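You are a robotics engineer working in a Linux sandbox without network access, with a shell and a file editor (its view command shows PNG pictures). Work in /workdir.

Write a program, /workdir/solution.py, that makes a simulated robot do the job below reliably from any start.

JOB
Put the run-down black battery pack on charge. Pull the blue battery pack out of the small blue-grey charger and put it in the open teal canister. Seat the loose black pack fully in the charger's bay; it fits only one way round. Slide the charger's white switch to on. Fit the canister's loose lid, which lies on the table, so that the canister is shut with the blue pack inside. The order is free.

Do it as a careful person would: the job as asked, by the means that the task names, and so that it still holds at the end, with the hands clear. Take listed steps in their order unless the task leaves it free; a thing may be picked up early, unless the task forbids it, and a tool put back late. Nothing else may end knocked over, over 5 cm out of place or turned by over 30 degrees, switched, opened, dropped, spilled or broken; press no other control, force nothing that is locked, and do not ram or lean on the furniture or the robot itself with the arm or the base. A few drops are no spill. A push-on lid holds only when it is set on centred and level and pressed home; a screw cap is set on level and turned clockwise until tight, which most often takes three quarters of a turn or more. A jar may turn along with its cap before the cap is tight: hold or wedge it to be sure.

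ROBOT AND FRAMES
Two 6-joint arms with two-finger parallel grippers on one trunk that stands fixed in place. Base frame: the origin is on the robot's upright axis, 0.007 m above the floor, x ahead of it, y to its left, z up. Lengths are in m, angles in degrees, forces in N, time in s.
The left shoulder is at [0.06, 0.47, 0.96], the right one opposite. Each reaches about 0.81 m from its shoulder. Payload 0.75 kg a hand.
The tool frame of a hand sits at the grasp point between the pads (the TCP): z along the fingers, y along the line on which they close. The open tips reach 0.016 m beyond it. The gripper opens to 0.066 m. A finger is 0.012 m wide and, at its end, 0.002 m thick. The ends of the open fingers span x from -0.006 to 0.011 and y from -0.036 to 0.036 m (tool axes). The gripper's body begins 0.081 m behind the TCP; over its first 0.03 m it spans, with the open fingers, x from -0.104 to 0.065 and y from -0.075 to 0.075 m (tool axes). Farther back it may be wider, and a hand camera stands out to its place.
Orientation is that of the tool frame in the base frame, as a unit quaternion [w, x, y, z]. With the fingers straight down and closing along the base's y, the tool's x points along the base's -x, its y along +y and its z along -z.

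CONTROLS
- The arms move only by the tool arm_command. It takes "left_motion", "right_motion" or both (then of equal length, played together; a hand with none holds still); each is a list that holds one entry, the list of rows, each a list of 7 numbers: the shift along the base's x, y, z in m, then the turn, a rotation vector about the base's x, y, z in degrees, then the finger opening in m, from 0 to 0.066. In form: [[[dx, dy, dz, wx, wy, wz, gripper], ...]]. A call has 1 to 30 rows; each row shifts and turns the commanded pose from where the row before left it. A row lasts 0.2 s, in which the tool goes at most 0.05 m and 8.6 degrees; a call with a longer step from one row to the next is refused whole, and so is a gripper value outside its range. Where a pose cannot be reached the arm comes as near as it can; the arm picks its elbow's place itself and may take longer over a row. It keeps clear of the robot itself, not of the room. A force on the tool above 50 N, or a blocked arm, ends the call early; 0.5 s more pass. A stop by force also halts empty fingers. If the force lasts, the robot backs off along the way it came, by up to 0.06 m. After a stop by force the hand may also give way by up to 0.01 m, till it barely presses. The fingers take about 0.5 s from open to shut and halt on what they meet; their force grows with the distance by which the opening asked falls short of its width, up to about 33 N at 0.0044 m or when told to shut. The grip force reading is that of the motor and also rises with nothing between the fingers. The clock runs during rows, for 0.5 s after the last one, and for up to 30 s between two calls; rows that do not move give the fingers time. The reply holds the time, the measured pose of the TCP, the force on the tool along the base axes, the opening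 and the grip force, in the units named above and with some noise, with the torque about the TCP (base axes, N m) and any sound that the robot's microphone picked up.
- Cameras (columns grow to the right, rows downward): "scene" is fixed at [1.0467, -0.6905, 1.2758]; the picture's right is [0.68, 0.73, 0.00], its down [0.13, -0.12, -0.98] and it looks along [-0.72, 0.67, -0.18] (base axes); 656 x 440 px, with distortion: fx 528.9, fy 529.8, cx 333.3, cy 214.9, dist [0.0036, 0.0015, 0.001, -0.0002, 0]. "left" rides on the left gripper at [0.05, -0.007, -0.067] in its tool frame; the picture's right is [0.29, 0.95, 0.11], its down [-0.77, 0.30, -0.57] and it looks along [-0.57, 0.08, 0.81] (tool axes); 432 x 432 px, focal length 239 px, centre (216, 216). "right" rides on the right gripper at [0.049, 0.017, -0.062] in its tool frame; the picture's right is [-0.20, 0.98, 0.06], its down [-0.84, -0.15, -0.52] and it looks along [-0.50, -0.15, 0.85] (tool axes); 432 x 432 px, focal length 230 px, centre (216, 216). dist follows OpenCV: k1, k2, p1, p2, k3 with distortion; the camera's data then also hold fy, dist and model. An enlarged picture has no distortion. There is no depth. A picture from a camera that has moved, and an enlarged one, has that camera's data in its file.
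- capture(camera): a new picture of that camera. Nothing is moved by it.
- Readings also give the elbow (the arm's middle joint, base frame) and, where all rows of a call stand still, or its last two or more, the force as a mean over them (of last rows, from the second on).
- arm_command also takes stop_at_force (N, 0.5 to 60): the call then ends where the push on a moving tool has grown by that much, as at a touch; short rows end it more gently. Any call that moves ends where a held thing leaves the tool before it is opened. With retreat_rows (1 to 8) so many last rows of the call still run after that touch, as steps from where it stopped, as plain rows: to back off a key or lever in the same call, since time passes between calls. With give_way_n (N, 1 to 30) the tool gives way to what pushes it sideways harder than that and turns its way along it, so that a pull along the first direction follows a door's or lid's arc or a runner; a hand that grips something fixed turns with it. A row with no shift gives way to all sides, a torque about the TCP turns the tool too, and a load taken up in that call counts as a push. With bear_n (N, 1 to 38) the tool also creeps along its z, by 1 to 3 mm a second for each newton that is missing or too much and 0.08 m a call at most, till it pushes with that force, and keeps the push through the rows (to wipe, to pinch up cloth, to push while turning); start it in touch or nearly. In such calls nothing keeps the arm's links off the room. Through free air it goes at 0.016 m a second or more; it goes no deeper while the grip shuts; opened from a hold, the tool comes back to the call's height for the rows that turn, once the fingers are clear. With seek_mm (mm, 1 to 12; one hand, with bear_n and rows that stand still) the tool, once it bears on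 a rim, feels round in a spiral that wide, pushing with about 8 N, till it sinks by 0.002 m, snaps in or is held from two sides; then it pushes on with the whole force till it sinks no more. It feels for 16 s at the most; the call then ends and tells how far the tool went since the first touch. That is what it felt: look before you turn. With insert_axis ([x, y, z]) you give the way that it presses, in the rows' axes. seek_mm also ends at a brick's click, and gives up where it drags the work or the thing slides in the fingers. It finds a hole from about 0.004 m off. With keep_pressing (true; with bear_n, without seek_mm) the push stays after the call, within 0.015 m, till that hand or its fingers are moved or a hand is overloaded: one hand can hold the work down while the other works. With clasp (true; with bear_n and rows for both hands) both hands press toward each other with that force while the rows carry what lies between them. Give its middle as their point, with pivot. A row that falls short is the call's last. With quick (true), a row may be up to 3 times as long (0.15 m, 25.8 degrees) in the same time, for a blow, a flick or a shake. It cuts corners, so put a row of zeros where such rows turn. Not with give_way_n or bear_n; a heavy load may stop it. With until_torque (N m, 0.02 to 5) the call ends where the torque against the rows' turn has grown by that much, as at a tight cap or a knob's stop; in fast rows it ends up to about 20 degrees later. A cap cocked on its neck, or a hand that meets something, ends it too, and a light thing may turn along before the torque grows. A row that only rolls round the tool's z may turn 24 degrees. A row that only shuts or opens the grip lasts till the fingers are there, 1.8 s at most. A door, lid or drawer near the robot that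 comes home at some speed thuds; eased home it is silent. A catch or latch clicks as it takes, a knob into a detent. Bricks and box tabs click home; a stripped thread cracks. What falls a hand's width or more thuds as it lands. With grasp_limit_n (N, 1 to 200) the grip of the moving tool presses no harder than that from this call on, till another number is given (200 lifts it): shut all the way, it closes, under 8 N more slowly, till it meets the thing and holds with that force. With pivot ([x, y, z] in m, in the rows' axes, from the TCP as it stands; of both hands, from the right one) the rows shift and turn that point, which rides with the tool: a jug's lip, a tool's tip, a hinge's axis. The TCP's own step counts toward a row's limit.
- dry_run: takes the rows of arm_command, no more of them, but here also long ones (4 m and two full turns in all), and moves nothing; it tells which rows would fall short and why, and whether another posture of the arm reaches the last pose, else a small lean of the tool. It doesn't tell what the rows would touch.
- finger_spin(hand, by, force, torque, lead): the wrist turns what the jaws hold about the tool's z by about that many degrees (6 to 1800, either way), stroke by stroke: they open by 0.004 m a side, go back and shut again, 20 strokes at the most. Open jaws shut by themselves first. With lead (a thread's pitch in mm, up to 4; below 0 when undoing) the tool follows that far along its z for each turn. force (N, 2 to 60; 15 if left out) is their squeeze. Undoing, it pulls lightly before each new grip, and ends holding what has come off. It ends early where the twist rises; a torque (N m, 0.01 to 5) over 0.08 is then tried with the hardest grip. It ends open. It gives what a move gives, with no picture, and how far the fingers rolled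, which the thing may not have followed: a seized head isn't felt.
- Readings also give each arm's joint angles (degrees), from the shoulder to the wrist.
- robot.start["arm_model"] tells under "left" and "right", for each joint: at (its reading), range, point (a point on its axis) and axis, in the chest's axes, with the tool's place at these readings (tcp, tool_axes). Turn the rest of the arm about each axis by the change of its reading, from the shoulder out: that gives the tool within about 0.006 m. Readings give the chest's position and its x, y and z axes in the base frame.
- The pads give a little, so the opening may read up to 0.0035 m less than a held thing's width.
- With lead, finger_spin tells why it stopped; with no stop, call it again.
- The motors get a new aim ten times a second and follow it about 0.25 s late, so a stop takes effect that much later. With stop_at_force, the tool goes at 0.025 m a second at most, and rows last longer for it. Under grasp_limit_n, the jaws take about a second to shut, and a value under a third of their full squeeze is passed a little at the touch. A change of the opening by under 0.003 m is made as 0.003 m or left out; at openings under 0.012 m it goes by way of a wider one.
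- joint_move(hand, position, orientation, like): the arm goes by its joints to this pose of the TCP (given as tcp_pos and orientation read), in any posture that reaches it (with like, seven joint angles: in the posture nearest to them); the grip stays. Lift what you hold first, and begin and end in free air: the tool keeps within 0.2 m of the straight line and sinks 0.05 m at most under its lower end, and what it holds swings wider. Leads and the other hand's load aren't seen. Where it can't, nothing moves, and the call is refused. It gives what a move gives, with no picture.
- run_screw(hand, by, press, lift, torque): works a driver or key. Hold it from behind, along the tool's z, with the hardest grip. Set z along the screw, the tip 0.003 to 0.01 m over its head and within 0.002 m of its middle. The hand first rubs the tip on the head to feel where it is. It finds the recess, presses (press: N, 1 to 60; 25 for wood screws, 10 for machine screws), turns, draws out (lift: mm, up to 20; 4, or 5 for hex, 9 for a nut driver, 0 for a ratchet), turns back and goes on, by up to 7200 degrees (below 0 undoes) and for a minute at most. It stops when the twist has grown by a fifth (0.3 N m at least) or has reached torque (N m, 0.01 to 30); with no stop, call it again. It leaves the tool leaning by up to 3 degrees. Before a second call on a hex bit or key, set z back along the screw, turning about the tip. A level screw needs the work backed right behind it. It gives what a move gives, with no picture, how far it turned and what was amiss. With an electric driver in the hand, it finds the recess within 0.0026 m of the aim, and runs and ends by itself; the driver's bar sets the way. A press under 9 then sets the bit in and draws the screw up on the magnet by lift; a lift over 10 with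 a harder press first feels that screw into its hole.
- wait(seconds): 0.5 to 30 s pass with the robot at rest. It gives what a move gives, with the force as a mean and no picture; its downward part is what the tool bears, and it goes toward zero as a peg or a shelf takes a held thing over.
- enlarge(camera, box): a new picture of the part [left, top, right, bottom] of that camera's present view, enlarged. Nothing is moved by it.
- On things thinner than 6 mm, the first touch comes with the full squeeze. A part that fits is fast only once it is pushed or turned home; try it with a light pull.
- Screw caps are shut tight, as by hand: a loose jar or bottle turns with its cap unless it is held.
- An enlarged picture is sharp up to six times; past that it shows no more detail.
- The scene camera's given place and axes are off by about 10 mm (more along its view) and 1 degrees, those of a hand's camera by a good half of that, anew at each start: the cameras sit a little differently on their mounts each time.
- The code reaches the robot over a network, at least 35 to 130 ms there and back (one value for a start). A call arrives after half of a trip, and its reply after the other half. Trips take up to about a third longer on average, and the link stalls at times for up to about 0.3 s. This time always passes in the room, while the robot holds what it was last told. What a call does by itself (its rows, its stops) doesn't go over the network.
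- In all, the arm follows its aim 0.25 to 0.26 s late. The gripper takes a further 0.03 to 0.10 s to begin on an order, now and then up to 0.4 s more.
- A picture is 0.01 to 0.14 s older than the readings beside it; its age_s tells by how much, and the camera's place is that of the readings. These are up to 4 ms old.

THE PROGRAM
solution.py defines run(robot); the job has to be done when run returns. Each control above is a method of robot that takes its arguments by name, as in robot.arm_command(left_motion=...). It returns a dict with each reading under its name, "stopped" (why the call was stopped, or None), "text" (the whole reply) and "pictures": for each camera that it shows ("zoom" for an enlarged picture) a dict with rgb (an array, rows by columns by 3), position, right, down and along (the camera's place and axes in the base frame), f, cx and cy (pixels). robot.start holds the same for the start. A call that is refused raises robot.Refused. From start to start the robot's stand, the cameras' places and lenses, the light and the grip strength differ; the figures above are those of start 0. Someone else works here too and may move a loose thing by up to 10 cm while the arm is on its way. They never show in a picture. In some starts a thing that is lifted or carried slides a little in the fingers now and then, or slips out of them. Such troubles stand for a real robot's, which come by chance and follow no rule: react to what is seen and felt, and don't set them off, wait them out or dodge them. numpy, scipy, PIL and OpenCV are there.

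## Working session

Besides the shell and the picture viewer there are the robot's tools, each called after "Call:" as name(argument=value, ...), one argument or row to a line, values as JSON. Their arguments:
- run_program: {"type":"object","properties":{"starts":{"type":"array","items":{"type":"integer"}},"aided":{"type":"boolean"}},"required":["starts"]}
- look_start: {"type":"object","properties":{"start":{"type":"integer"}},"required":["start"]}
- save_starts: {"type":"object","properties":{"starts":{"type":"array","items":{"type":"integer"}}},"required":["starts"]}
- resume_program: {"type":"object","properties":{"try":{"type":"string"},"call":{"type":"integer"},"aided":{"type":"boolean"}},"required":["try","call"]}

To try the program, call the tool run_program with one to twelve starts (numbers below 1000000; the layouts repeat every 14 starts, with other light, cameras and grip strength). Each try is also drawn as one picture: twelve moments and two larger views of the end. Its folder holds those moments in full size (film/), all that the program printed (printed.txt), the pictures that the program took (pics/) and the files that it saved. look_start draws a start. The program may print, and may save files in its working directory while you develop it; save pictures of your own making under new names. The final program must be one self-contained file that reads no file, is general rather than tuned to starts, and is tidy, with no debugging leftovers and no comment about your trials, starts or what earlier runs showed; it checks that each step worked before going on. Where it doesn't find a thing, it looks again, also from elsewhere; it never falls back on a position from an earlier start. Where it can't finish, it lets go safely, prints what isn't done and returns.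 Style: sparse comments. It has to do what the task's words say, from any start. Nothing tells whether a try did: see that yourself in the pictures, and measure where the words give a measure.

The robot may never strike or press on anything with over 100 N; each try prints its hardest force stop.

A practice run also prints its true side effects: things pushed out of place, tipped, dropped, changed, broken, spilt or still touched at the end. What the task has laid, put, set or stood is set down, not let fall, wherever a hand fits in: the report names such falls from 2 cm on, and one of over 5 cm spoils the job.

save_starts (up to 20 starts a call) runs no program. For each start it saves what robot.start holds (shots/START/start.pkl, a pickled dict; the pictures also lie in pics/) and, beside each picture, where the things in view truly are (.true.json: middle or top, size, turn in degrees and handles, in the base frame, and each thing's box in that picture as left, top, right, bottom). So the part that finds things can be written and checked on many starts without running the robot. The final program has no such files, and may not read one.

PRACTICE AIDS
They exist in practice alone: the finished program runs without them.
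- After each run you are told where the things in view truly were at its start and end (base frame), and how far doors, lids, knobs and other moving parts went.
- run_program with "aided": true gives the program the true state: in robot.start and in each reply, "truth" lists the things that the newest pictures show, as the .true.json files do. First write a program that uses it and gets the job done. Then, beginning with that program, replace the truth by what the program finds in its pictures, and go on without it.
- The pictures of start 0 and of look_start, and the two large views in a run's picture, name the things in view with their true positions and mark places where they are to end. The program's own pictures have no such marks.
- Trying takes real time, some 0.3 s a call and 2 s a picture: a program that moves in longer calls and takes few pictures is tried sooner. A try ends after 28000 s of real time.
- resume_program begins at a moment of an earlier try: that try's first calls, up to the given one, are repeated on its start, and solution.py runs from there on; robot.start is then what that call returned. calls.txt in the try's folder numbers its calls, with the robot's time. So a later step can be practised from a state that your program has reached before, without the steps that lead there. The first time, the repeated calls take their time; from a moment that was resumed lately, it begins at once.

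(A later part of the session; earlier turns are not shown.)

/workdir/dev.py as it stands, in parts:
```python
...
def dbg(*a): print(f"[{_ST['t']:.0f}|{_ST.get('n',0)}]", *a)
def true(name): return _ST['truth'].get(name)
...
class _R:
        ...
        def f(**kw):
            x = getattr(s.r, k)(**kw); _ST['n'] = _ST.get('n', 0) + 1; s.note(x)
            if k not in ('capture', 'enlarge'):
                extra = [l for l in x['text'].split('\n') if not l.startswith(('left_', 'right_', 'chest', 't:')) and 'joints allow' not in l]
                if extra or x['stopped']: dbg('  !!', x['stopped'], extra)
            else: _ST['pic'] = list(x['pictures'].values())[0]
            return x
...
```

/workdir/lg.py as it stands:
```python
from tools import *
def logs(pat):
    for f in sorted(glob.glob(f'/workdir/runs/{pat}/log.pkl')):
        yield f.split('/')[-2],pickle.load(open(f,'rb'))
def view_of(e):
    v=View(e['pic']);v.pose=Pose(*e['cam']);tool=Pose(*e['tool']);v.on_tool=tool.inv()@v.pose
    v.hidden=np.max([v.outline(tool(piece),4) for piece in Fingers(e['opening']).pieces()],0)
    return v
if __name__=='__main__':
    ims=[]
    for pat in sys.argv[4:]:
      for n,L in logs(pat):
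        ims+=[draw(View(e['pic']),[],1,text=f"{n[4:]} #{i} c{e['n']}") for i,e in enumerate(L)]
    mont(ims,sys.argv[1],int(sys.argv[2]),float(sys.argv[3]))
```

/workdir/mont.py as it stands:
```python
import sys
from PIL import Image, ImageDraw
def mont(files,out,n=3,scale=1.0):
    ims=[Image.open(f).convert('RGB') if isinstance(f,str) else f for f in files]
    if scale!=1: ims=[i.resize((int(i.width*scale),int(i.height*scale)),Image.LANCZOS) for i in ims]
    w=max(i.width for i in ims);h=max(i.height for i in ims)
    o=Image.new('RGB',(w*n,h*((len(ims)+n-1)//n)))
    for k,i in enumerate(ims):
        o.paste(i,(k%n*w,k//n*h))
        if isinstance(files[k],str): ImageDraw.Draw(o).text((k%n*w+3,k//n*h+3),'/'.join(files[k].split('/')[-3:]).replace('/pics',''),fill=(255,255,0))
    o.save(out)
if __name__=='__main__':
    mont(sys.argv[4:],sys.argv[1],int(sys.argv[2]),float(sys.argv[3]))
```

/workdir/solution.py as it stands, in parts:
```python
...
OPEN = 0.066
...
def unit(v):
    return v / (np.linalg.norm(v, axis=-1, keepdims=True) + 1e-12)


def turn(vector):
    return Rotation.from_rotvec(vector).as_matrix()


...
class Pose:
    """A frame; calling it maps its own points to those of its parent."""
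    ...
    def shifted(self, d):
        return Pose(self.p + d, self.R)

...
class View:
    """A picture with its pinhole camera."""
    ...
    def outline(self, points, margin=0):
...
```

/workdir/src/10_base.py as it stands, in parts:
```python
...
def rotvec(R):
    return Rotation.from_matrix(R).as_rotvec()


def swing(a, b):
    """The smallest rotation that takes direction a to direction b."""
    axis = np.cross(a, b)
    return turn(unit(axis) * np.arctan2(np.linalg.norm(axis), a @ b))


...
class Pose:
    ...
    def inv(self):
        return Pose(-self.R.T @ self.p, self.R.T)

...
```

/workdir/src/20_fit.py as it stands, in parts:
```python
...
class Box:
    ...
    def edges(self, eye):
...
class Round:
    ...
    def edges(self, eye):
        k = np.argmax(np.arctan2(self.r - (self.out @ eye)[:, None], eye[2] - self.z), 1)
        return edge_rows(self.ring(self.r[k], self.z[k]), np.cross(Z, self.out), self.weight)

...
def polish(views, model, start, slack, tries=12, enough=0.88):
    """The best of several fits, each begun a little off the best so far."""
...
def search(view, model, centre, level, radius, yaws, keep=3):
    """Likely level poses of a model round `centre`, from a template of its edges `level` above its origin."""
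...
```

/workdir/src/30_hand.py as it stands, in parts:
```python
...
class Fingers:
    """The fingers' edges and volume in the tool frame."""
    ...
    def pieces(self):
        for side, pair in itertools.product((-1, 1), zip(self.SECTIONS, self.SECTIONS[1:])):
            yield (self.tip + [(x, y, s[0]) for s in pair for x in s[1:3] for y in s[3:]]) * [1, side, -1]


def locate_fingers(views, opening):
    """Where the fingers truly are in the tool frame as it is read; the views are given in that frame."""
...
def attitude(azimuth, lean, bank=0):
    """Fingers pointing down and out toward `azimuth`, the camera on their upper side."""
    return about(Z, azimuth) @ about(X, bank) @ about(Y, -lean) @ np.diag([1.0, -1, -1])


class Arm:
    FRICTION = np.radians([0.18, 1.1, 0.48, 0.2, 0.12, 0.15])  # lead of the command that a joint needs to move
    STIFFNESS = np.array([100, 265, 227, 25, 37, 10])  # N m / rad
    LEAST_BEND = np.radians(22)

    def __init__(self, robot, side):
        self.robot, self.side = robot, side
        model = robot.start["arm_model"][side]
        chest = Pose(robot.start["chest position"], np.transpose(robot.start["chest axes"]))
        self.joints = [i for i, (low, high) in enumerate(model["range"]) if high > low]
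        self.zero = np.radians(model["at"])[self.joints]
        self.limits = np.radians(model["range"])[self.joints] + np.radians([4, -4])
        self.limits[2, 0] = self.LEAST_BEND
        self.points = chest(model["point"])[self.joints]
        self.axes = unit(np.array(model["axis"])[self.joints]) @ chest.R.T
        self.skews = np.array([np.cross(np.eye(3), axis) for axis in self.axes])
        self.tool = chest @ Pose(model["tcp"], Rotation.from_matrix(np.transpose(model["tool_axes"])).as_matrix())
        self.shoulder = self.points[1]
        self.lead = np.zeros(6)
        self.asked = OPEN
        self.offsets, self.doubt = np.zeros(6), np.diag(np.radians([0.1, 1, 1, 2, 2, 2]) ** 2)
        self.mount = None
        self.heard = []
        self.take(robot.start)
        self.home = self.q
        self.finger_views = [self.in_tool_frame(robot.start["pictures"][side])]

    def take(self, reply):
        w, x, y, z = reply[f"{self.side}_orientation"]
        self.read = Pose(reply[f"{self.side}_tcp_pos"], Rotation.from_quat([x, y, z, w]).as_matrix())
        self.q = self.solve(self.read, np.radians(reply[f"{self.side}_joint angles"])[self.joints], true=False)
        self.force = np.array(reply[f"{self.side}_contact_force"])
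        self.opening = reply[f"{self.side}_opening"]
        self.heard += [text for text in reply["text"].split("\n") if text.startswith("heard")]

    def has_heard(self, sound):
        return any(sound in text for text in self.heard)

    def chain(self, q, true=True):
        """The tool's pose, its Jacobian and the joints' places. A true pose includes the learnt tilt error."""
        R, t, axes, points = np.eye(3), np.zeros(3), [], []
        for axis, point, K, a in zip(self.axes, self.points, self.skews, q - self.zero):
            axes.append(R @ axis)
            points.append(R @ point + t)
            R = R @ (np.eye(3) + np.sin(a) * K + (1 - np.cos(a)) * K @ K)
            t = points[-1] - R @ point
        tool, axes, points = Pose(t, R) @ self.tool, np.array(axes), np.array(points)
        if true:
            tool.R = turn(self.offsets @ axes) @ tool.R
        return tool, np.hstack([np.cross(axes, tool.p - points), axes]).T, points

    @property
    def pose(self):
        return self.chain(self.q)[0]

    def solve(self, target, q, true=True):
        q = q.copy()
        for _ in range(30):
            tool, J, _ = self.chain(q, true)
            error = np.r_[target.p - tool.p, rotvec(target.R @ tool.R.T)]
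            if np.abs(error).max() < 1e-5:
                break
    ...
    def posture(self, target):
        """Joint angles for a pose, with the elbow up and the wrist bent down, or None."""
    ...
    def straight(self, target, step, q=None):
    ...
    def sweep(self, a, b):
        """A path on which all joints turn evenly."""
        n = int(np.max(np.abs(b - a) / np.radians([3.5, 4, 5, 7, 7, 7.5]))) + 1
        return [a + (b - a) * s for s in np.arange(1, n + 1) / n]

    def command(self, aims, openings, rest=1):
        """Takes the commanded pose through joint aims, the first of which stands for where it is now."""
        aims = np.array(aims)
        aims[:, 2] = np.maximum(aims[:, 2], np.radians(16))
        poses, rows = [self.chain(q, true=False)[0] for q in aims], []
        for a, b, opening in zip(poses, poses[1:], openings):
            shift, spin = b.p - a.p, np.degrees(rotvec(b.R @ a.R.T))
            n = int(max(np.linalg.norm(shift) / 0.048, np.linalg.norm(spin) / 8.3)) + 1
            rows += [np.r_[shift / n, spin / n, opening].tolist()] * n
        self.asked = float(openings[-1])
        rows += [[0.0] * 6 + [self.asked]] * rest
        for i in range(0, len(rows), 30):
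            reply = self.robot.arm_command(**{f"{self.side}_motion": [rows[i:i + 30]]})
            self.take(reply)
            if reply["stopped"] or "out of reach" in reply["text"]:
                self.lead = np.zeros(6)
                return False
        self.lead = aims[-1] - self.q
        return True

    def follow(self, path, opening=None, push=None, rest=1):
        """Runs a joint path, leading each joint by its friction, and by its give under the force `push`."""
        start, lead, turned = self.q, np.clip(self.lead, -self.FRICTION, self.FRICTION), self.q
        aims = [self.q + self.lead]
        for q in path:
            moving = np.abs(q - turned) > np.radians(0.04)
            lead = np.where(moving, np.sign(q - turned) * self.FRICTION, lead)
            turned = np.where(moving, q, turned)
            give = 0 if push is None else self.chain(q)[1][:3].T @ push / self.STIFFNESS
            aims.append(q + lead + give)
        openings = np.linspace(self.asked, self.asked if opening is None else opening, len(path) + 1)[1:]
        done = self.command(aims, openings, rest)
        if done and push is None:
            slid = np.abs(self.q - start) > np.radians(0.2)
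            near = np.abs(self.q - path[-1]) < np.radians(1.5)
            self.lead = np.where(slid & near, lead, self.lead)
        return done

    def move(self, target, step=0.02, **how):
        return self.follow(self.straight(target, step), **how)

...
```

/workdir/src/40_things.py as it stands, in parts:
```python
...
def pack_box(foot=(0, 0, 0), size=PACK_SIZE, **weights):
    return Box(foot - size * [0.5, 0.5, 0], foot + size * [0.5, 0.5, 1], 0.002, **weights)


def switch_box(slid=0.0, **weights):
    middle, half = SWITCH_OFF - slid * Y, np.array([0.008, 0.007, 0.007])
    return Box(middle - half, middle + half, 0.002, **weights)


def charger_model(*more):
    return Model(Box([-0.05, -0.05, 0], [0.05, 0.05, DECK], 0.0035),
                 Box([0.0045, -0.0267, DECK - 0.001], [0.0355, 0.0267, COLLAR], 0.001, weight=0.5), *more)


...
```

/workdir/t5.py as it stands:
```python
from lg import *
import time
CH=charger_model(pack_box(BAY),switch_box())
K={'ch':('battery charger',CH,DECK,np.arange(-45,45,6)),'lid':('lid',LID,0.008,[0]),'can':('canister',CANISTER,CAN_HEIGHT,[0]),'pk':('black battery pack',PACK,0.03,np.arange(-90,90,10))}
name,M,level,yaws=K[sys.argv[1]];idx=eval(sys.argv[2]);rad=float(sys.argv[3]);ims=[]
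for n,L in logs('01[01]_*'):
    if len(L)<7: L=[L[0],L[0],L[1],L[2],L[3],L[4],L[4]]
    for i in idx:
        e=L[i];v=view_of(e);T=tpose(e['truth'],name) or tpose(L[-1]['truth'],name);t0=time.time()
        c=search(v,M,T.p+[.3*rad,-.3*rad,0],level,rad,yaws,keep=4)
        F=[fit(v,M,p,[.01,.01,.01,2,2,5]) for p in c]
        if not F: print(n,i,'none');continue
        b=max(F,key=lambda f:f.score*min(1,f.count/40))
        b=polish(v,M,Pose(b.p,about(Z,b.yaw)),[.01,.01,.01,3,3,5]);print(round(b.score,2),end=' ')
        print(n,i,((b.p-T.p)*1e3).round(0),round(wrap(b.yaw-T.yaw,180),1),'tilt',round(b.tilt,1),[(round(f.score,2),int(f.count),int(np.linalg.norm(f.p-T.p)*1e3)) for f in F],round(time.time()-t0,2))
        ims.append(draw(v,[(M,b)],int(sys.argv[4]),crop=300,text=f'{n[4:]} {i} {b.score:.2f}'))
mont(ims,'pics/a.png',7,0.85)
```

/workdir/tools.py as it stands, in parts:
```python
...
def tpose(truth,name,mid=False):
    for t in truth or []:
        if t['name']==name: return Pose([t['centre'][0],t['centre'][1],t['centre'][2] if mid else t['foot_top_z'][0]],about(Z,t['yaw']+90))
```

View /workdir/pics/a.png

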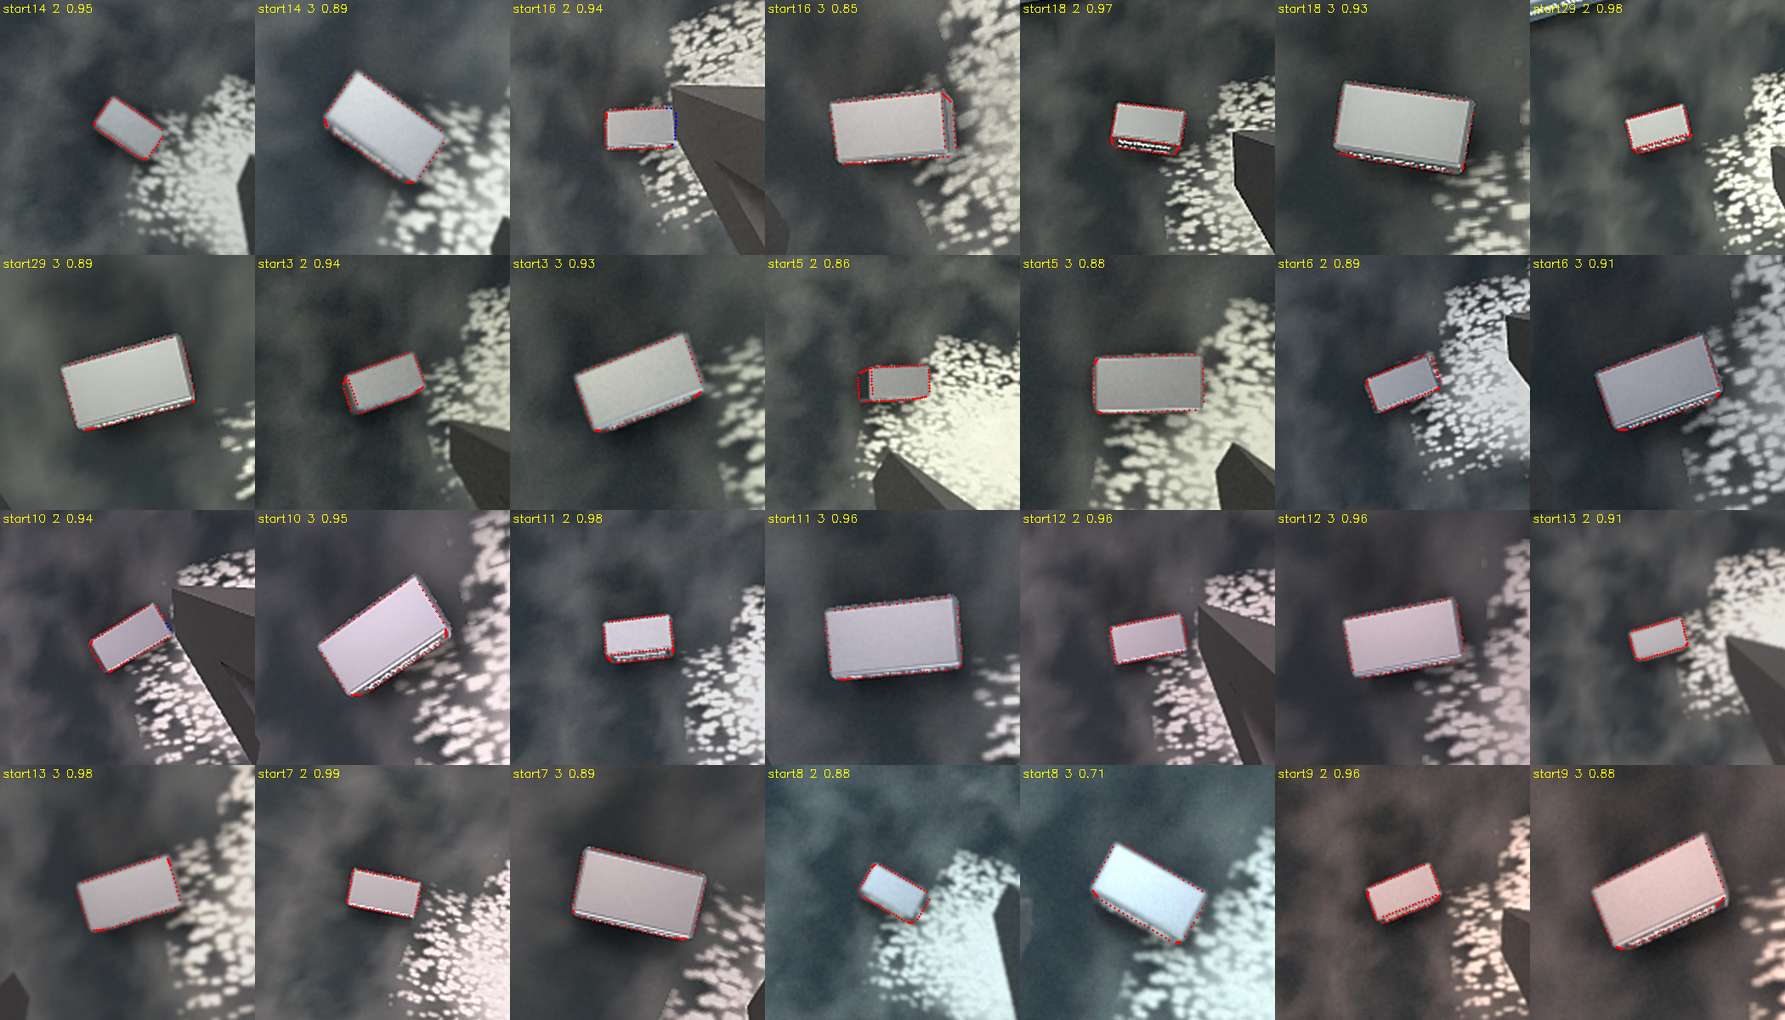

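```bash
cd /workdir
cat > t6.py <<'E'
from lg import *
CH=charger_model(pack_box(BAY),switch_box())
K={'ch':('battery charger',CH,DECK,np.arange(-20,20,4)),'lid':('lid',LID,0.008,[0]),'can':('canister',CANISTER,CAN_HEIGHT,[0])}
out={}
for n,L in logs('01[01]_*'):
    O=[]
    for i,e in enumerate(L):
        v=view_of(e)
        for k,(name,M,level,yaws) in K.items():
            T=tpose(L[-1]['truth'],name)
            c=search(v,M,T.p,level,0.05,yaws,keep=2)
            F=[polish(v,M,p,[.02,.02,.02,5,5,5]) for p in c]
            if not F: continue
            b=max(F,key=lambda f:f.score)
            full=M.edges(b.inv()(v.pose.p))[:,6].sum()
            if b.score>0.82 and b.count>0.6*full: O.append(dict(i=i,k=k,q=e['q'],side=e['side'],p=b.p,R=b.R,S=b.spread,Tp=T.p,TR=T.R,cam=v.pose.p))
    out[n]=O;print(n,[(o['i'],o['k']) for o in O].__len__(),end='; ')
pickle.dump(out,open('obs.pkl','wb'))
E
python3 t6.py
cat > t7.py <<'E'
from lg import *
D=pickle.load(open('obs.pkl','rb'))
class Rb: start=pickle.load(open('shots/0/start.pkl','rb'))
A={s:Arm(Rb,s) for s in('left','right')}
def rows(o):
    a=A[o['side']];tool,J,pts=a.chain(o['q']);ax=J[3:].T
    H=np.hstack([np.cross(ax,o['p']-pts),ax]).T
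    # gravity moments
    masses=[(1,(pts[1]+pts[2])/2,.8),(2,(pts[2]+pts[4])/2,.8),(5,pts[4]*.55+tool.p*.45,.9)]
    tau=np.array([sum(m*np.cross(c-pts[j],-9.8*Z)@ax[j] for l,c,m in masses if l>=j) for j in range(6)])
    Hm=np.hstack([np.cross(tool.R.T,o['p']-tool.p),tool.R.T]).T
    Ht=np.vstack([tool.R,np.zeros((3,3))])
    return np.hstack([H,H*tau/[1,5,3,.5,.5,1],Hm,Ht])
for label,prior in dict(none=[0]*18,off=[1,1,1,2,2,2]+[0]*12,offm=[1,1,1,2,2,2]+[0]*6+[.5]*3+[.05]*3,grav=[1,1,1,2,2,2]+[0,1,1,1,1,0]+[.5]*3+[.05]*3).items():
  R=[];print(label)
  for n,O in D.items():
    P=np.diag(1/np.radians(np.array(prior)+1e-4)**2);N=P.copy();b=np.zeros(18);E=[]
    for o in O:
        H=rows(o);r=rotvec(o['TR']@o['R'].T) if o['k']=='ch' else rotvec(swing(o['R'][:,2],Z))
        y=np.r_[o['Tp']-o['p'],r];S=o['S']*.3+np.diag([.0007]*3+[.002,.002,.002 if o['k']=='ch' else 1])**2;W=np.linalg.inv(S)
        N+=H.T@W@H;b+=H.T@W@y;E.append((H,y,o))
    x=np.linalg.solve(N,b)
    if label in('off','grav'): print(n,np.degrees(x).round(1)[:6 if label=='off' else 15])
    for H,y,o in E:
        r=y-H@x
        if o['k']=='can': r[:3]+=np.cross(r[3:],Z*.135)
        R.append((o['k'],np.r_[r[:3]*1e3,np.degrees(r[3:])]))
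  for k in('ch','lid','can'):
    r=np.array([r for kk,r in R if kk==k]);print(' ',k,len(r),'mean',r.mean(0).round(1),'sd',r.std(0).round(1))
E
python3 t7.py
```

```text
010_start14 12; 010_start16 10; 010_start18 14; 010_start29 13; 010_start3 10; 010_start5 14; 010_start6 11; 011_start10 11; 011_start11 15; 011_start12 11; 011_start13 16; 011_start7 10; 011_start8 13; 011_start9 13; none
  ch 61 mean [ 3.   1.2  3.2  0.4 -0.4 -0.1] sd [ 6.4 11.8  9.   1.9  1.7  1.6]
  lid 57 mean [ 2.2  3.2  3.4 -0.   1.1 -0. ] sd [ 7.7 13.6  9.6  2.   1.7  0. ]
  can 55 mean [ 1.4  4.   1.3  0.7  0.1 -0. ] sd [5.1 8.3 5.7 2.  1.7 0. ]
off
010_start14 [ 0.1 -0.6  0.5  0.3 -1.7  0.7]
010_start16 [-1.2  0.8 -0.9  1.6  2.2  1.1]
010_start18 [ 1.1 -0.7  0.7 -1.  -2.4 -0.3]
010_start29 [ 0.1  0.1 -0.1  0.2 -0.6  2.9]
010_start3 [-0.2 -0.9  0.7  2.5 -2.3 -2.6]
010_start5 [-1.1  0.7 -0.7  1.4  1.7 -1.7]
010_start6 [ 0.5  0.8 -0.9 -1.9  0.5 -2.1]
011_start10 [-0.8  0.5 -0.7  1.5  1.2 -0.1]
011_start11 [ 0.5  0.7 -0.7 -1.4  0.2  1.3]
011_start12 [ 0.9  0.6 -0.7 -3.2  0.2  0.5]
011_start13 [ 0.1  0.8 -0.7 -0.8  0.2  1.3]
011_start7 [-0.2  0.4 -0.4 -0.   0.4  1.7]
011_start8 [ 1.7 -0.5  0.2 -3.  -1.8  1.2]
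011_start9 [-0.5 -1.6  1.1  3.8 -3.1  2.1]
  ch 61 mean [-0.2 -0.2  1.1  0.2  0.1  0. ] sd [1.1 1.  1.1 0.3 0.5 0.3]
  lid 57 mean [-0.2 -0.2 -0.1 -0.6  1.5  0. ] sd [1.  1.2 1.6 0.5 0.4 1.6]
  can 55 mean [ 0.1  0.7 -0.1  0.   0.2  0.1] sd [1.2 1.6 1.9 1.  0.6 1.6]
offm
  ch 61 mean [-0.2 -0.2  1.   0.3 -0.1  0. ] sd [0.8 0.7 0.8 0.3 0.5 0.2]
  lid 57 mean [-0.1 -0.2  0.1 -0.5  1.3  0.1] sd [0.8 0.9 1.2 0.5 0.4 1.6]
  can 55 mean [-0.3  0.5 -0.4  0.1  0.1  0.1] sd [0.8 1.3 1.8 1.  0.6 1.6]
grav
010_start14 [ 0.2 -0.7  0.7 -0.7 -1.9  1.1  0.   0.2 -0.1  0.6  0.2 -0.  -0.4 -0.6 -0.1]
010_start16 [-1.1  1.1 -0.6  1.4  2.4  1.2  0.  -0.2 -0.1 -0.2 -0.1  0.   0.4 -0.3  0.1]
010_start18 [ 0.8 -0.9  0.6 -0.5 -2.6 -0.6  0.   0.3  0.1 -0.   0.1 -0.  -0.5  0.5 -0. ]
010_start29 [ 0.1  0.3 -0.6  0.3 -0.4  2.7  0.  -0.   0.3 -0.2  0.   0.   0.2  0.1  0.2]
010_start3 [-0.3 -0.8  1.6  2.1 -2.4 -2.3  0.   0.1 -0.8  0.2  0.1 -0.   0.3 -0.2 -0.1]
010_start5 [-0.8  1.2 -0.7  1.   2.4 -1.1  0.  -0.4  0.  -0.6 -0.7 -0.  -0.7 -0.9  0.1]
010_start6 [ 0.5  0.6 -0.7 -1.8  0.4 -1.9  0.  -0.   0.1 -0.4 -0.3  0.   0.  -0.5 -0.1]
011_start10 [-0.8  1.  -1.3  1.7  1.4 -0.1  0.  -0.2  0.5 -0.5 -0.   0.   0.3 -0.2 -0. ]
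011_start11 [ 0.4  0.8 -0.4 -1.1 -0.2  1.3  0.  -0.1  0.  -0.6  0.   0.  -0.1 -0.4  0.1]
011_start12 [ 1.1  0.9 -0.5 -3.4  0.4  0.8  0.  -0.1 -0.2 -0.3 -0.1  0.   0.5 -0.5  0. ]
011_start13 [-0.   0.8 -0.9 -0.  -0.2  1.1  0.  -0.2  0.5 -0.8  0.1  0.  -0.3 -0.   0.1]
011_start7 [-0.   1.  -0.7 -0.1  1.   2.   0.  -0.3  0.  -0.9 -0.4 -0.  -0.7 -0.4 -0.1]
011_start8 [ 1.7 -0.8 -0.3 -3.9 -2.1  1.2  0.   0.4  0.4  0.8  0.1  0.  -0.1 -0.3 -0.1]
011_start9 [-0.7 -1.8  1.3  3.8 -3.1  1.9  0.   0.5 -0.3 -0.  -0.3 -0.   0.  -0.   0.1]
  ch 61 mean [-0.2 -0.2  1.   0.3 -0.1  0.1] sd [0.8 0.8 0.8 0.3 0.5 0.2]
  lid 57 mean [-0.1 -0.1  0.1 -0.5  1.3  0.1] sd [0.8 0.9 1.1 0.5 0.4 1.6]
  can 55 mean [-0.3  0.4 -0.5  0.1  0.   0.1] sd [0.8 1.3 1.7 1.  0.6 1.6]
```

```bash
cd /workdir
python3 - <<'E'
s=open('src/30_hand.py').read()
a=s.index('class Arm:')
s=s[:a]+'''class Arm:
    """An arm whose joints sag, stick and read a little off; it learns all three as it works."""

    FRICTION = np.radians([0.18, 1.1, 0.48, 0.2, 0.12, 0.15])  # lead of the command that a joint needs to move
    STIFFNESS = np.array([100, 265, 227, 25, 37, 10])  # N m / rad
    LEAST_BEND = np.radians(22)

    def __init__(self, robot, side):
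        self.robot, self.side = robot, side
        model = robot.start["arm_model"][side]
        chest = Pose(robot.start["chest position"], np.transpose(robot.start["chest axes"]))
        self.joints = [i for i, (low, high) in enumerate(model["range"]) if high > low]
        self.zero = np.radians(model["at"])[self.joints]
        self.limits = np.radians(model["range"])[self.joints] + np.radians([4, -4])
        self.limits[2, 0] = self.LEAST_BEND
        self.points = chest(model["point"])[self.joints]
        self.axes = unit(np.array(model["axis"])[self.joints]) @ chest.R.T
        self.skews = np.array([np.cross(np.eye(3), axis) for axis in self.axes])
        self.tool = chest @ Pose(model["tcp"], Rotation.from_matrix(np.transpose(model["tool_axes"])).as_matrix())
        self.shoulder = self.points[1]
        self.offsets = np.zeros(9)  # of the six joint readings, then of the camera's turn on its mount
        self.sag, self.friction, self.way = np.zeros(6), self.FRICTION.copy(), np.zeros(6)
        self.doubt = np.array([np.diag([np.radians(1.5), 0.4 * f]) ** 2 for f in self.FRICTION])
        self.asked = OPEN
        self.mount, self.mount_score = Pose(), 0
        self.heard = []
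        self.take(robot.start)
        self.home = self.aim = self.q
        self.finger_views = [self.in_tool_frame(robot.start["pictures"][side])]

    def take(self, reply):
        w, x, y, z = reply[f"{self.side}_orientation"]
        self.read = Pose(reply[f"{self.side}_tcp_pos"], Rotation.from_quat([x, y, z, w]).as_matrix())
        self.q = self.solve(self.read, np.radians(reply[f"{self.side}_joint angles"])[self.joints], true=False)
        self.force = np.array(reply[f"{self.side}_contact_force"])
        self.opening = reply[f"{self.side}_opening"]
        self.heard += [text for text in reply["text"].split("\\n") if text.startswith("heard")]

    def has_heard(self, sound):
        return any(sound in text for text in self.heard)

    def chain(self, q, true=True):
        """The tool's pose, true or as read, its Jacobian and the joints' places."""
        R, t, axes, points = np.eye(3), np.zeros(3), [], []
        for axis, point, K, a in zip(self.axes, self.points, self.skews, q - self.zero + true * self.offsets[:6]):
            axes.append(R @ axis)
            points.append(R @ point + t)
            R = R @ (np.eye(3) + np.sin(a) * K + (1 - np.cos(a)) * K @ K)
            t = points[-1] - R @ point
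        tool, axes, points = Pose(t, R) @ self.tool, np.array(axes), np.array(points)
        return tool, np.hstack([np.cross(axes, tool.p - points), axes]).T, points

'''+s[s.index('    @property\n    def pose(self):'):s.index('    def command(self')]+'''    def command(self, aims, openings, rest=1):
        """Takes the commanded pose through joint aims; False if the arm stopped short."""
        aims = np.array([self.aim, *aims])
        aims[1:, 2] = np.maximum(aims[1:, 2], np.radians(16))
        poses, rows = [self.chain(q, true=False)[0] for q in aims], []
        for a, b, opening in zip(poses, poses[1:], openings):
            shift, spin = b.p - a.p, np.degrees(rotvec(b.R @ a.R.T))
            n = int(max(np.linalg.norm(shift) / 0.048, np.linalg.norm(spin) / 8.3)) + 1
            rows += [np.r_[shift / n, spin / n, opening].tolist()] * n
        self.asked = float(openings[-1])
        rows += [[0.0] * 6 + [self.asked]] * rest
        for i in range(0, len(rows), 30):
            reply = self.robot.arm_command(**{f"{self.side}_motion": [rows[i:i + 30]]})
            self.take(reply)
            if reply["stopped"] or "out of reach" in reply["text"]:
                self.aim = self.q
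                self.doubt[:, 0, 0] += np.radians(1) ** 2
                return False
        self.aim = aims[-1]
        return True

    def follow(self, path, opening=None, push=None, rest=1):
        """Runs a joint path, leading each joint by its sag and friction, and by its give under the force `push`."""
        start, turned, aims = self.q, self.q, []
        for q in path:
            moving = np.abs(q - turned) > np.radians(0.04)
            self.way, turned = np.where(moving, np.sign(q - turned), self.way), np.where(moving, q, turned)
            give = 0 if push is None else self.chain(q)[1][:3].T @ push / self.STIFFNESS
            aims.append(q + self.sag + self.way * self.friction + give)
        openings = np.linspace(self.asked, self.asked if opening is None else opening, len(path) + 1)[1:]
        done = self.command(aims, openings, rest)
        self.doubt[:, 0, 0] += (np.radians(0.03) + 0.015 * np.linalg.norm(self.q - start)) ** 2
        if done and push is None:
            self.learn(np.flatnonzero(turned != start))
        return done

    def learn(self, joints):
        for j in joints:
            h, P = np.array([1, self.way[j]]), self.doubt[j]
            gain = P @ h / (h @ P @ h + (0.25 * self.FRICTION[j]) ** 2)
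            change = gain * (self.aim[j] - self.q[j] - h @ [self.sag[j], self.friction[j]])
            self.sag[j] += change[0]
            self.friction[j] = np.clip(self.friction[j] + change[1], 0, 2.5 * self.FRICTION[j])
            P -= np.outer(gain, h @ P)
            P[1, 1] += (0.04 * self.FRICTION[j]) ** 2

    def move(self, target, step=0.02, **how):
        return self.follow(self.straight(target, step), **how)

    def settle(self, target, within=0.001, step=0.01):
        for _ in range(4):
            self.move(target, step)
            if np.linalg.norm(self.pose.p - target.p) < within and np.linalg.norm(rotvec(target.R @ self.pose.R.T)) < 0.012:
                break

    def grip(self, opening):
        self.command([self.aim], [opening])

    def in_tool_frame(self, picture):
        view = View(picture)
        view.pose = self.read.inv() @ view.pose
        return view

    def look(self):
        view = self.in_tool_frame(self.robot.capture(camera=self.side)["pictures"][self.side])
        if self.opening > OPEN - 0.001 and (len(self.finger_views) < 4 or self.mount_score < 0.6):
            self.finger_views.append(copy.copy(view))
            fingers = locate_fingers(self.finger_views[-4:], self.opening)
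            self.mount, self.mount_score = fingers.inv(), fingers.score
        self.on_tool = view.pose = self.mount @ view.pose
        view.hidden = np.max([view.outline(piece, 4) for piece in Fingers(self.opening).pieces()], 0)
        view.pose = self.camera
        return view

    @property
    def camera(self):
        return self.pose @ Pose(R=turn(self.offsets[6:])) @ self.on_tool

    def sensitivity(self, point):
        """How the seen pose of a thing at `point` changes with the offsets."""
        tool, J, points = self.chain(self.q)
        axes, points = np.vstack([J[3:].T, tool.R.T]), np.vstack([points, [tool.p] * 3])
        return np.hstack([np.cross(axes, point - points), axes]).T


'''
open('src/30_hand.py','w').write(s)
E
cat > main.py <<'E'
def run(robot):
    b=np.array(true('battery charger')['centre'])
    a=Arm(robot,'left' if b[1]>0 else 'right');D=[]
    tk=a.take
    def take(r): tk(r);a.tq=np.array(r[a.side+'_torque'])
    a.take=take
    def rec(q): D.append(dict(want=q,q=a.q,aim=a.aim,way=a.way,sag=a.sag.copy(),fr=a.friction.copy(),F=a.force,T=a.tq,J=a.chain(a.q,False)[1]))
    rng=np.random.default_rng(0)
    for p,az,ln in (([0.42,b[1]+0.03,1.18],0,38),(b+[0,0,.1],0,42)):
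        T=Pose(p,attitude(az,ln));q=a.posture(T)
        a.follow(a.sweep(a.q,q));rec(q);dbg(((a.pose.p-T.p)*1e3).round(1),np.degrees(a.q-q).round(1))
    for rest in (1,4):
        E=[]
        for i in range(10):
            U=T.shifted(rng.uniform(-1,1,3)*(.02 if i<5 else .004))
            for k in range(2):
                P=a.straight(U,0.008);a.follow(P,rest=rest);rec(P[-1]);E+=[np.linalg.norm(a.pose.p-U.p)]
        dbg((np.array(E)*1e3).round(1));dbg(np.degrees(a.sag).round(2),np.degrees(a.friction).round(2))
    q=a.q;a.command([a.aim],[OPEN],rest=20);dbg('creep',np.degrees(a.q-q).round(2))
    _pk.dump(D,open('fr.pkl','wb'))
E
cat > b.sh <<'E'
cat src/*.py ${1:-/dev/null} dev.py > solution.py && python3 -c "import solution"
E
chmod +x b.sh; sed -i "s/print('\\\\n' \* 40 + ' ' \* 3000 + '.')/print(' ' * 2100 + '.')/" dev.py; tail -1 dev.py; ./b.sh main.py
```

```text
        _pk.dump(_LOG, open('log.pkl', 'wb')); dbg('cpu', round(_time.process_time() - t0, 1), 'pics', len(_LOG)); print(' ' * 2100 + '.')
```

Call:
run_program(
  starts=[14,29,6],
  aided=true,
)

```text
start 14: the program ran to its end; ended at 73 s after 43 calls; force stops 0; side effects: none; picture: runs/012_start14/film.png
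truly, at the start (base frame, m): battery charger middle [0.597, 0.165, 0.912], turned -95.0 degrees; blue battery pack middle [0.617, 0.164, 0.941], turned -95.0 degrees; canister middle [0.471, 0.337, 0.96], turned -95.0 degrees; black battery pack middle [0.389, 0.108, 0.908], turned -112.0 degrees; charger bay top [0.617, 0.164, 0.927], turned -95.0 degrees; charger switch middle [0.568, 0.156, 0.93], slid to 0.0 (shut 0.0, open 0.014)
truly, at the end (base frame, m): battery charger middle [0.597, 0.165, 0.912], turned -95.0 degrees; blue battery pack middle [0.617, 0.164, 0.941], turned -95.0 degrees; canister middle [0.471, 0.337, 0.96], turned -95.0 degrees; black battery pack middle [0.389, 0.108, 0.908], turned -112.0 degrees; charger bay top [0.617, 0.164, 0.927], turned -95.0 degrees; charger switch middle [0.568, 0.156, 0.93], slid to 0.0 (shut 0.0, open 0.014); lid middle [0.653, 0.352, 0.915], turned -110.0 degrees; pen pot middle [0.775, 0.274, 0.946], turned 83.0 degrees; battery charger cord middle [0.565, -0.046, 0.905]; succulent middle [0.734, -0.016, 0.948], turned 112.0 degrees; battery charger plug middle [0.619, -0.158, 0.933], turned -95.0 degrees
truly, parts that move: charger switch slides from 0 (shut) to 14 (open) mm: 0 at the start, 0 to 0 on the way, 0 at the end; pig spring turns from -25 (shut) to 25 (open) degrees: -0 at the start, -0 to -0 on the way, -0 at the end; yellow pig body turns from -22 (shut) to 22 (open) degrees: 0 at the start, 0 to 0 on the way, 0 at the end
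0.4]
[33|22] [3.6 4.8 2.2 2.4 3.6 2.1 1.8 1.1 1.1 2.3 0.8 1.1 0.9 0.9 2.6 3.4 2.7 2.7 1.6 2. ]
[33|22] [ 0.04 -1.8   0.96 -0.55 -1.91  0.64] [0.18 1.3  0.29 0.05 0.06 0.03]
[68|42] [1.8 1.5 1.2 1.5 3.3 1.  1.5 1.4 1.2 2.6 2.7 1.3 2.5 1.2 0.9 1.  3.  2.  3.2 1.1]
[68|42] [-0.19 -1.65  1.25 -0.53 -2.15  0.72] [0.16 1.29 0.34 0.   0.08 0.01]
[73|43] creep [0. 0. 0. 0. 0. 0.]
[73|43] cpu 0.2 pics 0
                                                                                                                                                                                                                                                                                                                                                                                                                                                                                                                                                                                                                                                                                                                                                                                                                                                                                                                                                                                                                                                                                                                                                                                                                                                                                                                                                                                                                                                                                                                                                                                                                                                                                                                                                                                                                                                                                                                                                                                                                                                                                  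                                                                                                  .

start 29: the program ran to its end; ended at 69 s after 43 calls; force stops 0; side effects: none; picture: runs/012_start29/film.png
truly, at the start (base frame, m): battery charger middle [0.59, -0.219, 0.911], turned -96.0 degrees; blue battery pack middle [0.61, -0.221, 0.941], turned -96.0 degrees; canister middle [0.468, -0.045, 0.96], turned -96.0 degrees; black battery pack middle [0.423, -0.259, 0.907], turned -95.0 degrees; charger bay top [0.61, -0.221, 0.926], turned -96.0 degrees; charger switch middle [0.56, -0.228, 0.929], slid to 0.0 (shut 0.0, open 0.014); wooden word sign middle [0.642, 0.509, 0.943], turned -109.0 degrees
truly, at the end (base frame, m): battery charger middle [0.59, -0.219, 0.911], turned -96.0 degrees; blue battery pack middle [0.61, -0.221, 0.941], turned -96.0 degrees; canister middle [0.468, -0.045, 0.96], turned -96.0 degrees; black battery pack middle [0.423, -0.259, 0.907], turned -95.0 degrees; charger bay top [0.61, -0.221, 0.926], turned -96.0 degrees; charger switch middle [0.56, -0.228, 0.929], slid to 0.0 (shut 0.0, open 0.014); lid middle [0.639, -0.028, 0.914], turned -87.0 degrees; battery charger cord middle [0.553, -0.43, 0.904]; bookend middle [0.834, -0.271, 0.97], turned -101.0 degrees; battery charger plug middle [0.604, -0.543, 0.932], turned -96.0 degrees; wooden word sign middle [0.642, 0.509, 0.943], turned -109.0 degrees; pig spring middle [0.959, -0.002, 1.006], turned to -0.0 degrees (shut -25.0, open 25.0); yellow pig body middle [0.958, -0.003, 1.085], turned to 0.0 degrees (shut -22.0, open 22.0); yellow flying pig middle [0.959, -0.001, 0.93], turned -136.0 degrees
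truly, parts that move: charger switch slides from 0 (shut) to 14 (open) mm: 0 at the start, 0 to 0 on the way, 0 at the end; pig spring turns from -25 (shut) to 25 (open) degrees: -0 at the start, -0 to -0 on the way, -0 at the end; yellow pig body turns from -22 (shut) to 22 (open) degrees: 0 at the start, 0 to 0 on the way, 0 at the end
0.3]
[31|22] [2.  0.9 4.7 1.7 1.9 2.5 1.3 0.7 1.5 1.3 1.9 0.4 0.5 1.1 2.1 1.5 1.  0.3 0.4 2.6]
[31|22] [ 0.09 -1.1   0.35 -0.84 -1.8   0.95] [0.11 1.13 0.39 0.06 0.04 0.08]
[64|42] [2.4 1.2 0.9 4.8 1.7 1.1 2.3 0.6 4.8 1.1 2.8 1.6 2.3 1.4 3.5 1.3 3.5 1.7 1.1 0.4]
[64|42] [-0.08 -1.01  0.45 -0.78 -2.35  0.71] [0.13 1.2  0.39 0.14 0.08 0.12]
[69|43] creep [0. 0. 0. 0. 0. 0.]
[69|43] cpu 0.2 pics 0
                                                                                                                                                                                                                                                                                                                                                                                                                                                                                                                                                                                                                                                                                                                                                                                                                                                                                                                                                                                                                                                                                                                                                                                                                                                                                                                                                                                                                                                                                                                                                                                                                                                                                                                            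                                                                                                                                                                                                                                                                                                                                                                                                                                                        .

start 6: the program ran to its end; ended at 72 s after 43 calls; force stops 0; side effects: none; picture: runs/012_start6/film.png
truly, at the start (base frame, m): battery charger middle [0.591, -0.26, 0.916], turned -92.0 degrees; blue battery pack middle [0.611, -0.261, 0.946], turned -92.0 degrees; canister middle [0.458, -0.094, 0.964], turned -92.0 degrees; black battery pack middle [0.39, -0.337, 0.912], turned -87.0 degrees; charger bay top [0.611, -0.261, 0.931], turned -92.0 degrees; charger switch middle [0.562, -0.271, 0.934], slid to 0.0 (shut 0.0, open 0.014); wooden word sign middle [0.641, 0.545, 0.945], turned -54.0 degrees; battery charger cord middle [0.568, -0.473, 0.909]
truly, at the end (base frame, m): battery charger middle [0.591, -0.26, 0.916], turned -92.0 degrees; blue battery pack middle [0.611, -0.261, 0.946], turned -92.0 degrees; canister middle [0.458, -0.094, 0.964], turned -92.0 degrees; black battery pack middle [0.39, -0.337, 0.912], turned -87.0 degrees; charger bay top [0.611, -0.261, 0.931], turned -92.0 degrees; charger switch middle [0.562, -0.271, 0.934], slid to 0.0 (shut 0.0, open 0.014); lid middle [0.662, -0.075, 0.919], turned -46.0 degrees; battery charger cord middle [0.568, -0.473, 0.909]; wooden word sign middle [0.641, 0.545, 0.945], turned -54.0 degrees
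truly, parts that move: charger switch slides from 0 (shut) to 14 (open) mm: 0 at the start, 0 to 0 on the way, 0 at the end
2.9 3.1 2.5 3.1 0.9 1.6 1.  2.9 0.7 2.1 1.7 1.2 0.2 1.5 2.1 1.7 1.6 1.4 1.2]
[33|22] [-0.08 -1.27  0.46 -0.73 -2.12  0.69] [0.09 1.22 0.41 0.05 0.06 0.07]
[67|42] [2.3 1.2 0.9 0.8 3.4 1.7 1.6 1.2 1.1 2.1 2.4 2.1 1.  0.5 2.5 2.9 3.5 1.5 1.5 1.1]
[67|42] [ 0.06 -1.12  0.19 -0.76 -1.58  0.75] [0.11 1.28 0.49 0.   0.09 0.05]
[72|43] creep [ 0.   -0.   -0.01  0.01  0.02 -0.01]
[72|43] cpu 0.3 pics 0
                                                                                                                                                                                                                                                                                                                                                                                                                                                                                                                                                                                                                                                                                                                                                                                                                                                                                                                                                                                                                                                                                                                                                                                                                                                                                                                                                                                                                                                                                                                                                                                                                                                                                                                                                                                                                                                                                                                                                     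                                                                                                                                                                                                                               .
```

```bash
cd /workdir && cat pp.sh; ./pp.sh
```

```text
d=$(ls -d runs/*/ | tail -1); [ -n "$1" ] && d=$(ls -d runs/$1*/)
cut -c1-170 $d/printed.txt | sed "s/TRUE battery charger/C/; s/TRUE blue battery pack/B/; s/.foot_top_z.*//; s/'centre': //; s/ q \[[^]]*\]//" | awk '/^   [CB] /{printf "%s",$0;next}{printf "\n%s",$0}' | tr -s ' 'bash: ./pp.sh: Permission denied
```

```bash
cd /workdir && sed -i "s/' ' \* 2100/' ' * 2500/" dev.py && cat > pp.sh <<'E'
for d in $(ls -d runs/$1*/); do echo "== $d"; grep -v '^\s*\.\?$' $d/printed.txt | sed 's/np.float64//g' | tr -s ' ' | cut -c1-${2:-200}; done
E
chmod +x pp.sh; cat > t8.py <<'E'
from tools import *
np.set_printoptions(precision=2)
for s in(14,29,6):
    D=pickle.load(open(f'runs/012_start{s}/fr.pkl','rb'))
    q=np.degrees([d['q'] for d in D]);a=np.degrees([d['aim'] for d in D]);w=np.degrees([d['want'] for d in D])
    tau=np.array([d['J'].T@np.r_[d['F'],d['T']] for d in D])
    print(s,'sd err',(q-w)[6:].std(0))
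    for j in range(6):
        e=np.radians(a-q)[3:,j];c=np.polyfit(e,tau[3:,j],1);print(f'j{j+1} K={-c[0]:.0f} c={c[1]:.2f} res {np.std(tau[3:,j]-np.polyval(c,e)):.2f}',end=' | ')
    print()
    if s==29:
        for i in range(22,42): print('dq',q[i]-q[i-1],'e',a[i]-q[i])
E
python3 t8.py
```

```text
14 sd err [0.1  0.23 0.36 0.2  0.28 0.3 ]
j1 K=256 c=-0.21 res 1.82 | j2 K=26 c=0.08 res 2.26 | j3 K=359 c=5.10 res 3.94 | j4 K=34 c=-0.16 res 0.42 | j5 K=10 c=-0.39 res 3.80 | j6 K=2 c=0.03 res 0.04 | 
29 sd err [0.11 0.17 0.36 0.32 0.29 0.33]
j1 K=121 c=-0.08 res 1.12 | j2 K=48 c=0.06 res 1.68 | j3 K=351 c=3.21 res 2.84 | j4 K=-9 c=0.27 res 0.37 | j5 K=-137 c=5.36 res 2.65 | j6 K=-1 c=-0.00 res 0.06 | 
dq [-0.89  0.2   1.98 -0.26 -2.33  0.32] e [-0.05  0.38  0.54 -1.4  -2.05  1.23]
dq [-0.05  0.41 -0.53 -0.34  0.08  0.08] e [-0.03  0.07  0.24 -1.44 -2.33  1.31]
dq [ 0.58  0.54 -1.78 -0.02  1.33 -0.03] e [ 0.09  0.05 -0.04 -0.86 -2.1   0.66]
dq [ 0.08  0.03 -0.86 -0.17  0.47 -0.02] e [-0.28 -2.3   0.77 -0.4  -2.51  0.29]
dq [ 2.07 -0.79 -2.52  0.49  3.79 -0.3 ] e [-0.13 -2.3  -0.04  0.03 -1.8  -0.14]
dq [-0.42  0.01 -0.61  1.43  0.83 -1.51] e [-0.08 -2.33  0.39 -0.87 -2.06  0.87]
dq [-0.58 -1.85  7.47 -2.82 -5.12  3.96] e [-0.24 -2.04  0.8  -0.85 -2.57  0.65]
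dq [-0.08  0.02  0.45 -0.14 -0.87 -0.03] e [-0.26  0.38  0.34 -0.32 -2.16  0.06]
dq [-1.54  0.6  -0.93  1.34  0.12 -2.59] e [-0.32  0.37 -0.62 -0.06 -1.95 -0.07]
dq [-0.1   0.23 -0.85  0.32  0.16 -0.44] e [-0.27  0.19 -0.32 -0.14 -1.91  0.2 ]
dq [ 0.22  0.13 -1.13  0.91  1.06 -0.48] e [ 0.21  0.17 -0.46 -0.84 -1.72  1.06]
dq [ 0.25  0.02 -0.63 -0.49  0.58  0.33] e [ 0.19 -2.26  0.11 -1.19 -2.12  1.16]
dq [ 1.07 -0.6   0.69 -0.8   0.29  1.52] e [ 0.07 -2.34  1.08 -1.18 -2.35  0.95]
dq [-0.13 -0.27  0.54 -0.15 -0.22 -0.56] e [-0.15 -2.12  0.86 -1.07 -2.25  0.85]
dq [-0.01  0.42  1.12 -0.62 -1.04  1.41] e [-0.16  0.41  0.15 -0.76 -2.06  0.7 ]
dq [ 0.01  0.37 -0.86  0.29  0.21 -0.54] e [-0.18  0.1  -0.12 -0.39 -1.99  0.51]
dq [-0.48 -0.94  0.21  0.84  0.03 -1.18] e [-0.35 -2.1   0.88 -0.66 -2.27  0.8 ]
dq [-0.28  0.1   0.26 -0.56 -0.17  0.61] e [-0.22  0.26  0.74 -0.68 -2.24  0.74]
dq [-0.15  1.06 -0.96  0.62 -0.07 -0.42] e [-0.18  0.02  0.19 -0.72 -2.36  0.59]
dq [ 0.09 -0.13  0.15 -0.26  0.01 -0.14] e [ 0.05 -2.29  0.94 -0.92 -2.47  0.75]
6 sd err [0.1  0.15 0.35 0.29 0.39 0.37]
j1 K=62 c=-0.09 res 1.13 | j2 K=53 c=-0.00 res 1.74 | j3 K=385 c=2.58 res 2.22 | j4 K=11 c=-0.04 res 0.34 | j5 K=-168 c=5.56 res 2.48 | j6 K=-1 c=0.01 res 0.06 | 
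```

```bash
cd /workdir && python3 - <<'E'
s=open('src/30_hand.py').read()
s=s.replace('''        openings = np.linspace(self.asked, self.asked if opening is None else opening, len(path) + 1)[1:]
        done = self.command(aims, openings, rest)
''','''        openings = list(np.linspace(self.asked, self.asked if opening is None else opening, len(path) + 1)[1:])
        for _ in range(ease):
            aims.append(aims[-1] - np.eye(6)[1] * self.way[1] * self.friction[1] / ease)
            openings.append(openings[-1])
        done = self.command(aims, openings, rest)
''').replace('push=None, rest=1):','push=None, rest=1, ease=0):')
open('src/30_hand.py','w').write(s)
s=open('main.py').read().replace('for rest in (1,4)','for rest in (3,0,2)').replace('rest=rest','ease=rest').replace("        E=[]\n","        E=[];rng=np.random.default_rng(0)\n")
open('main.py','w').write(s)
E
./b.sh main.py
```

```text
(no output)
```

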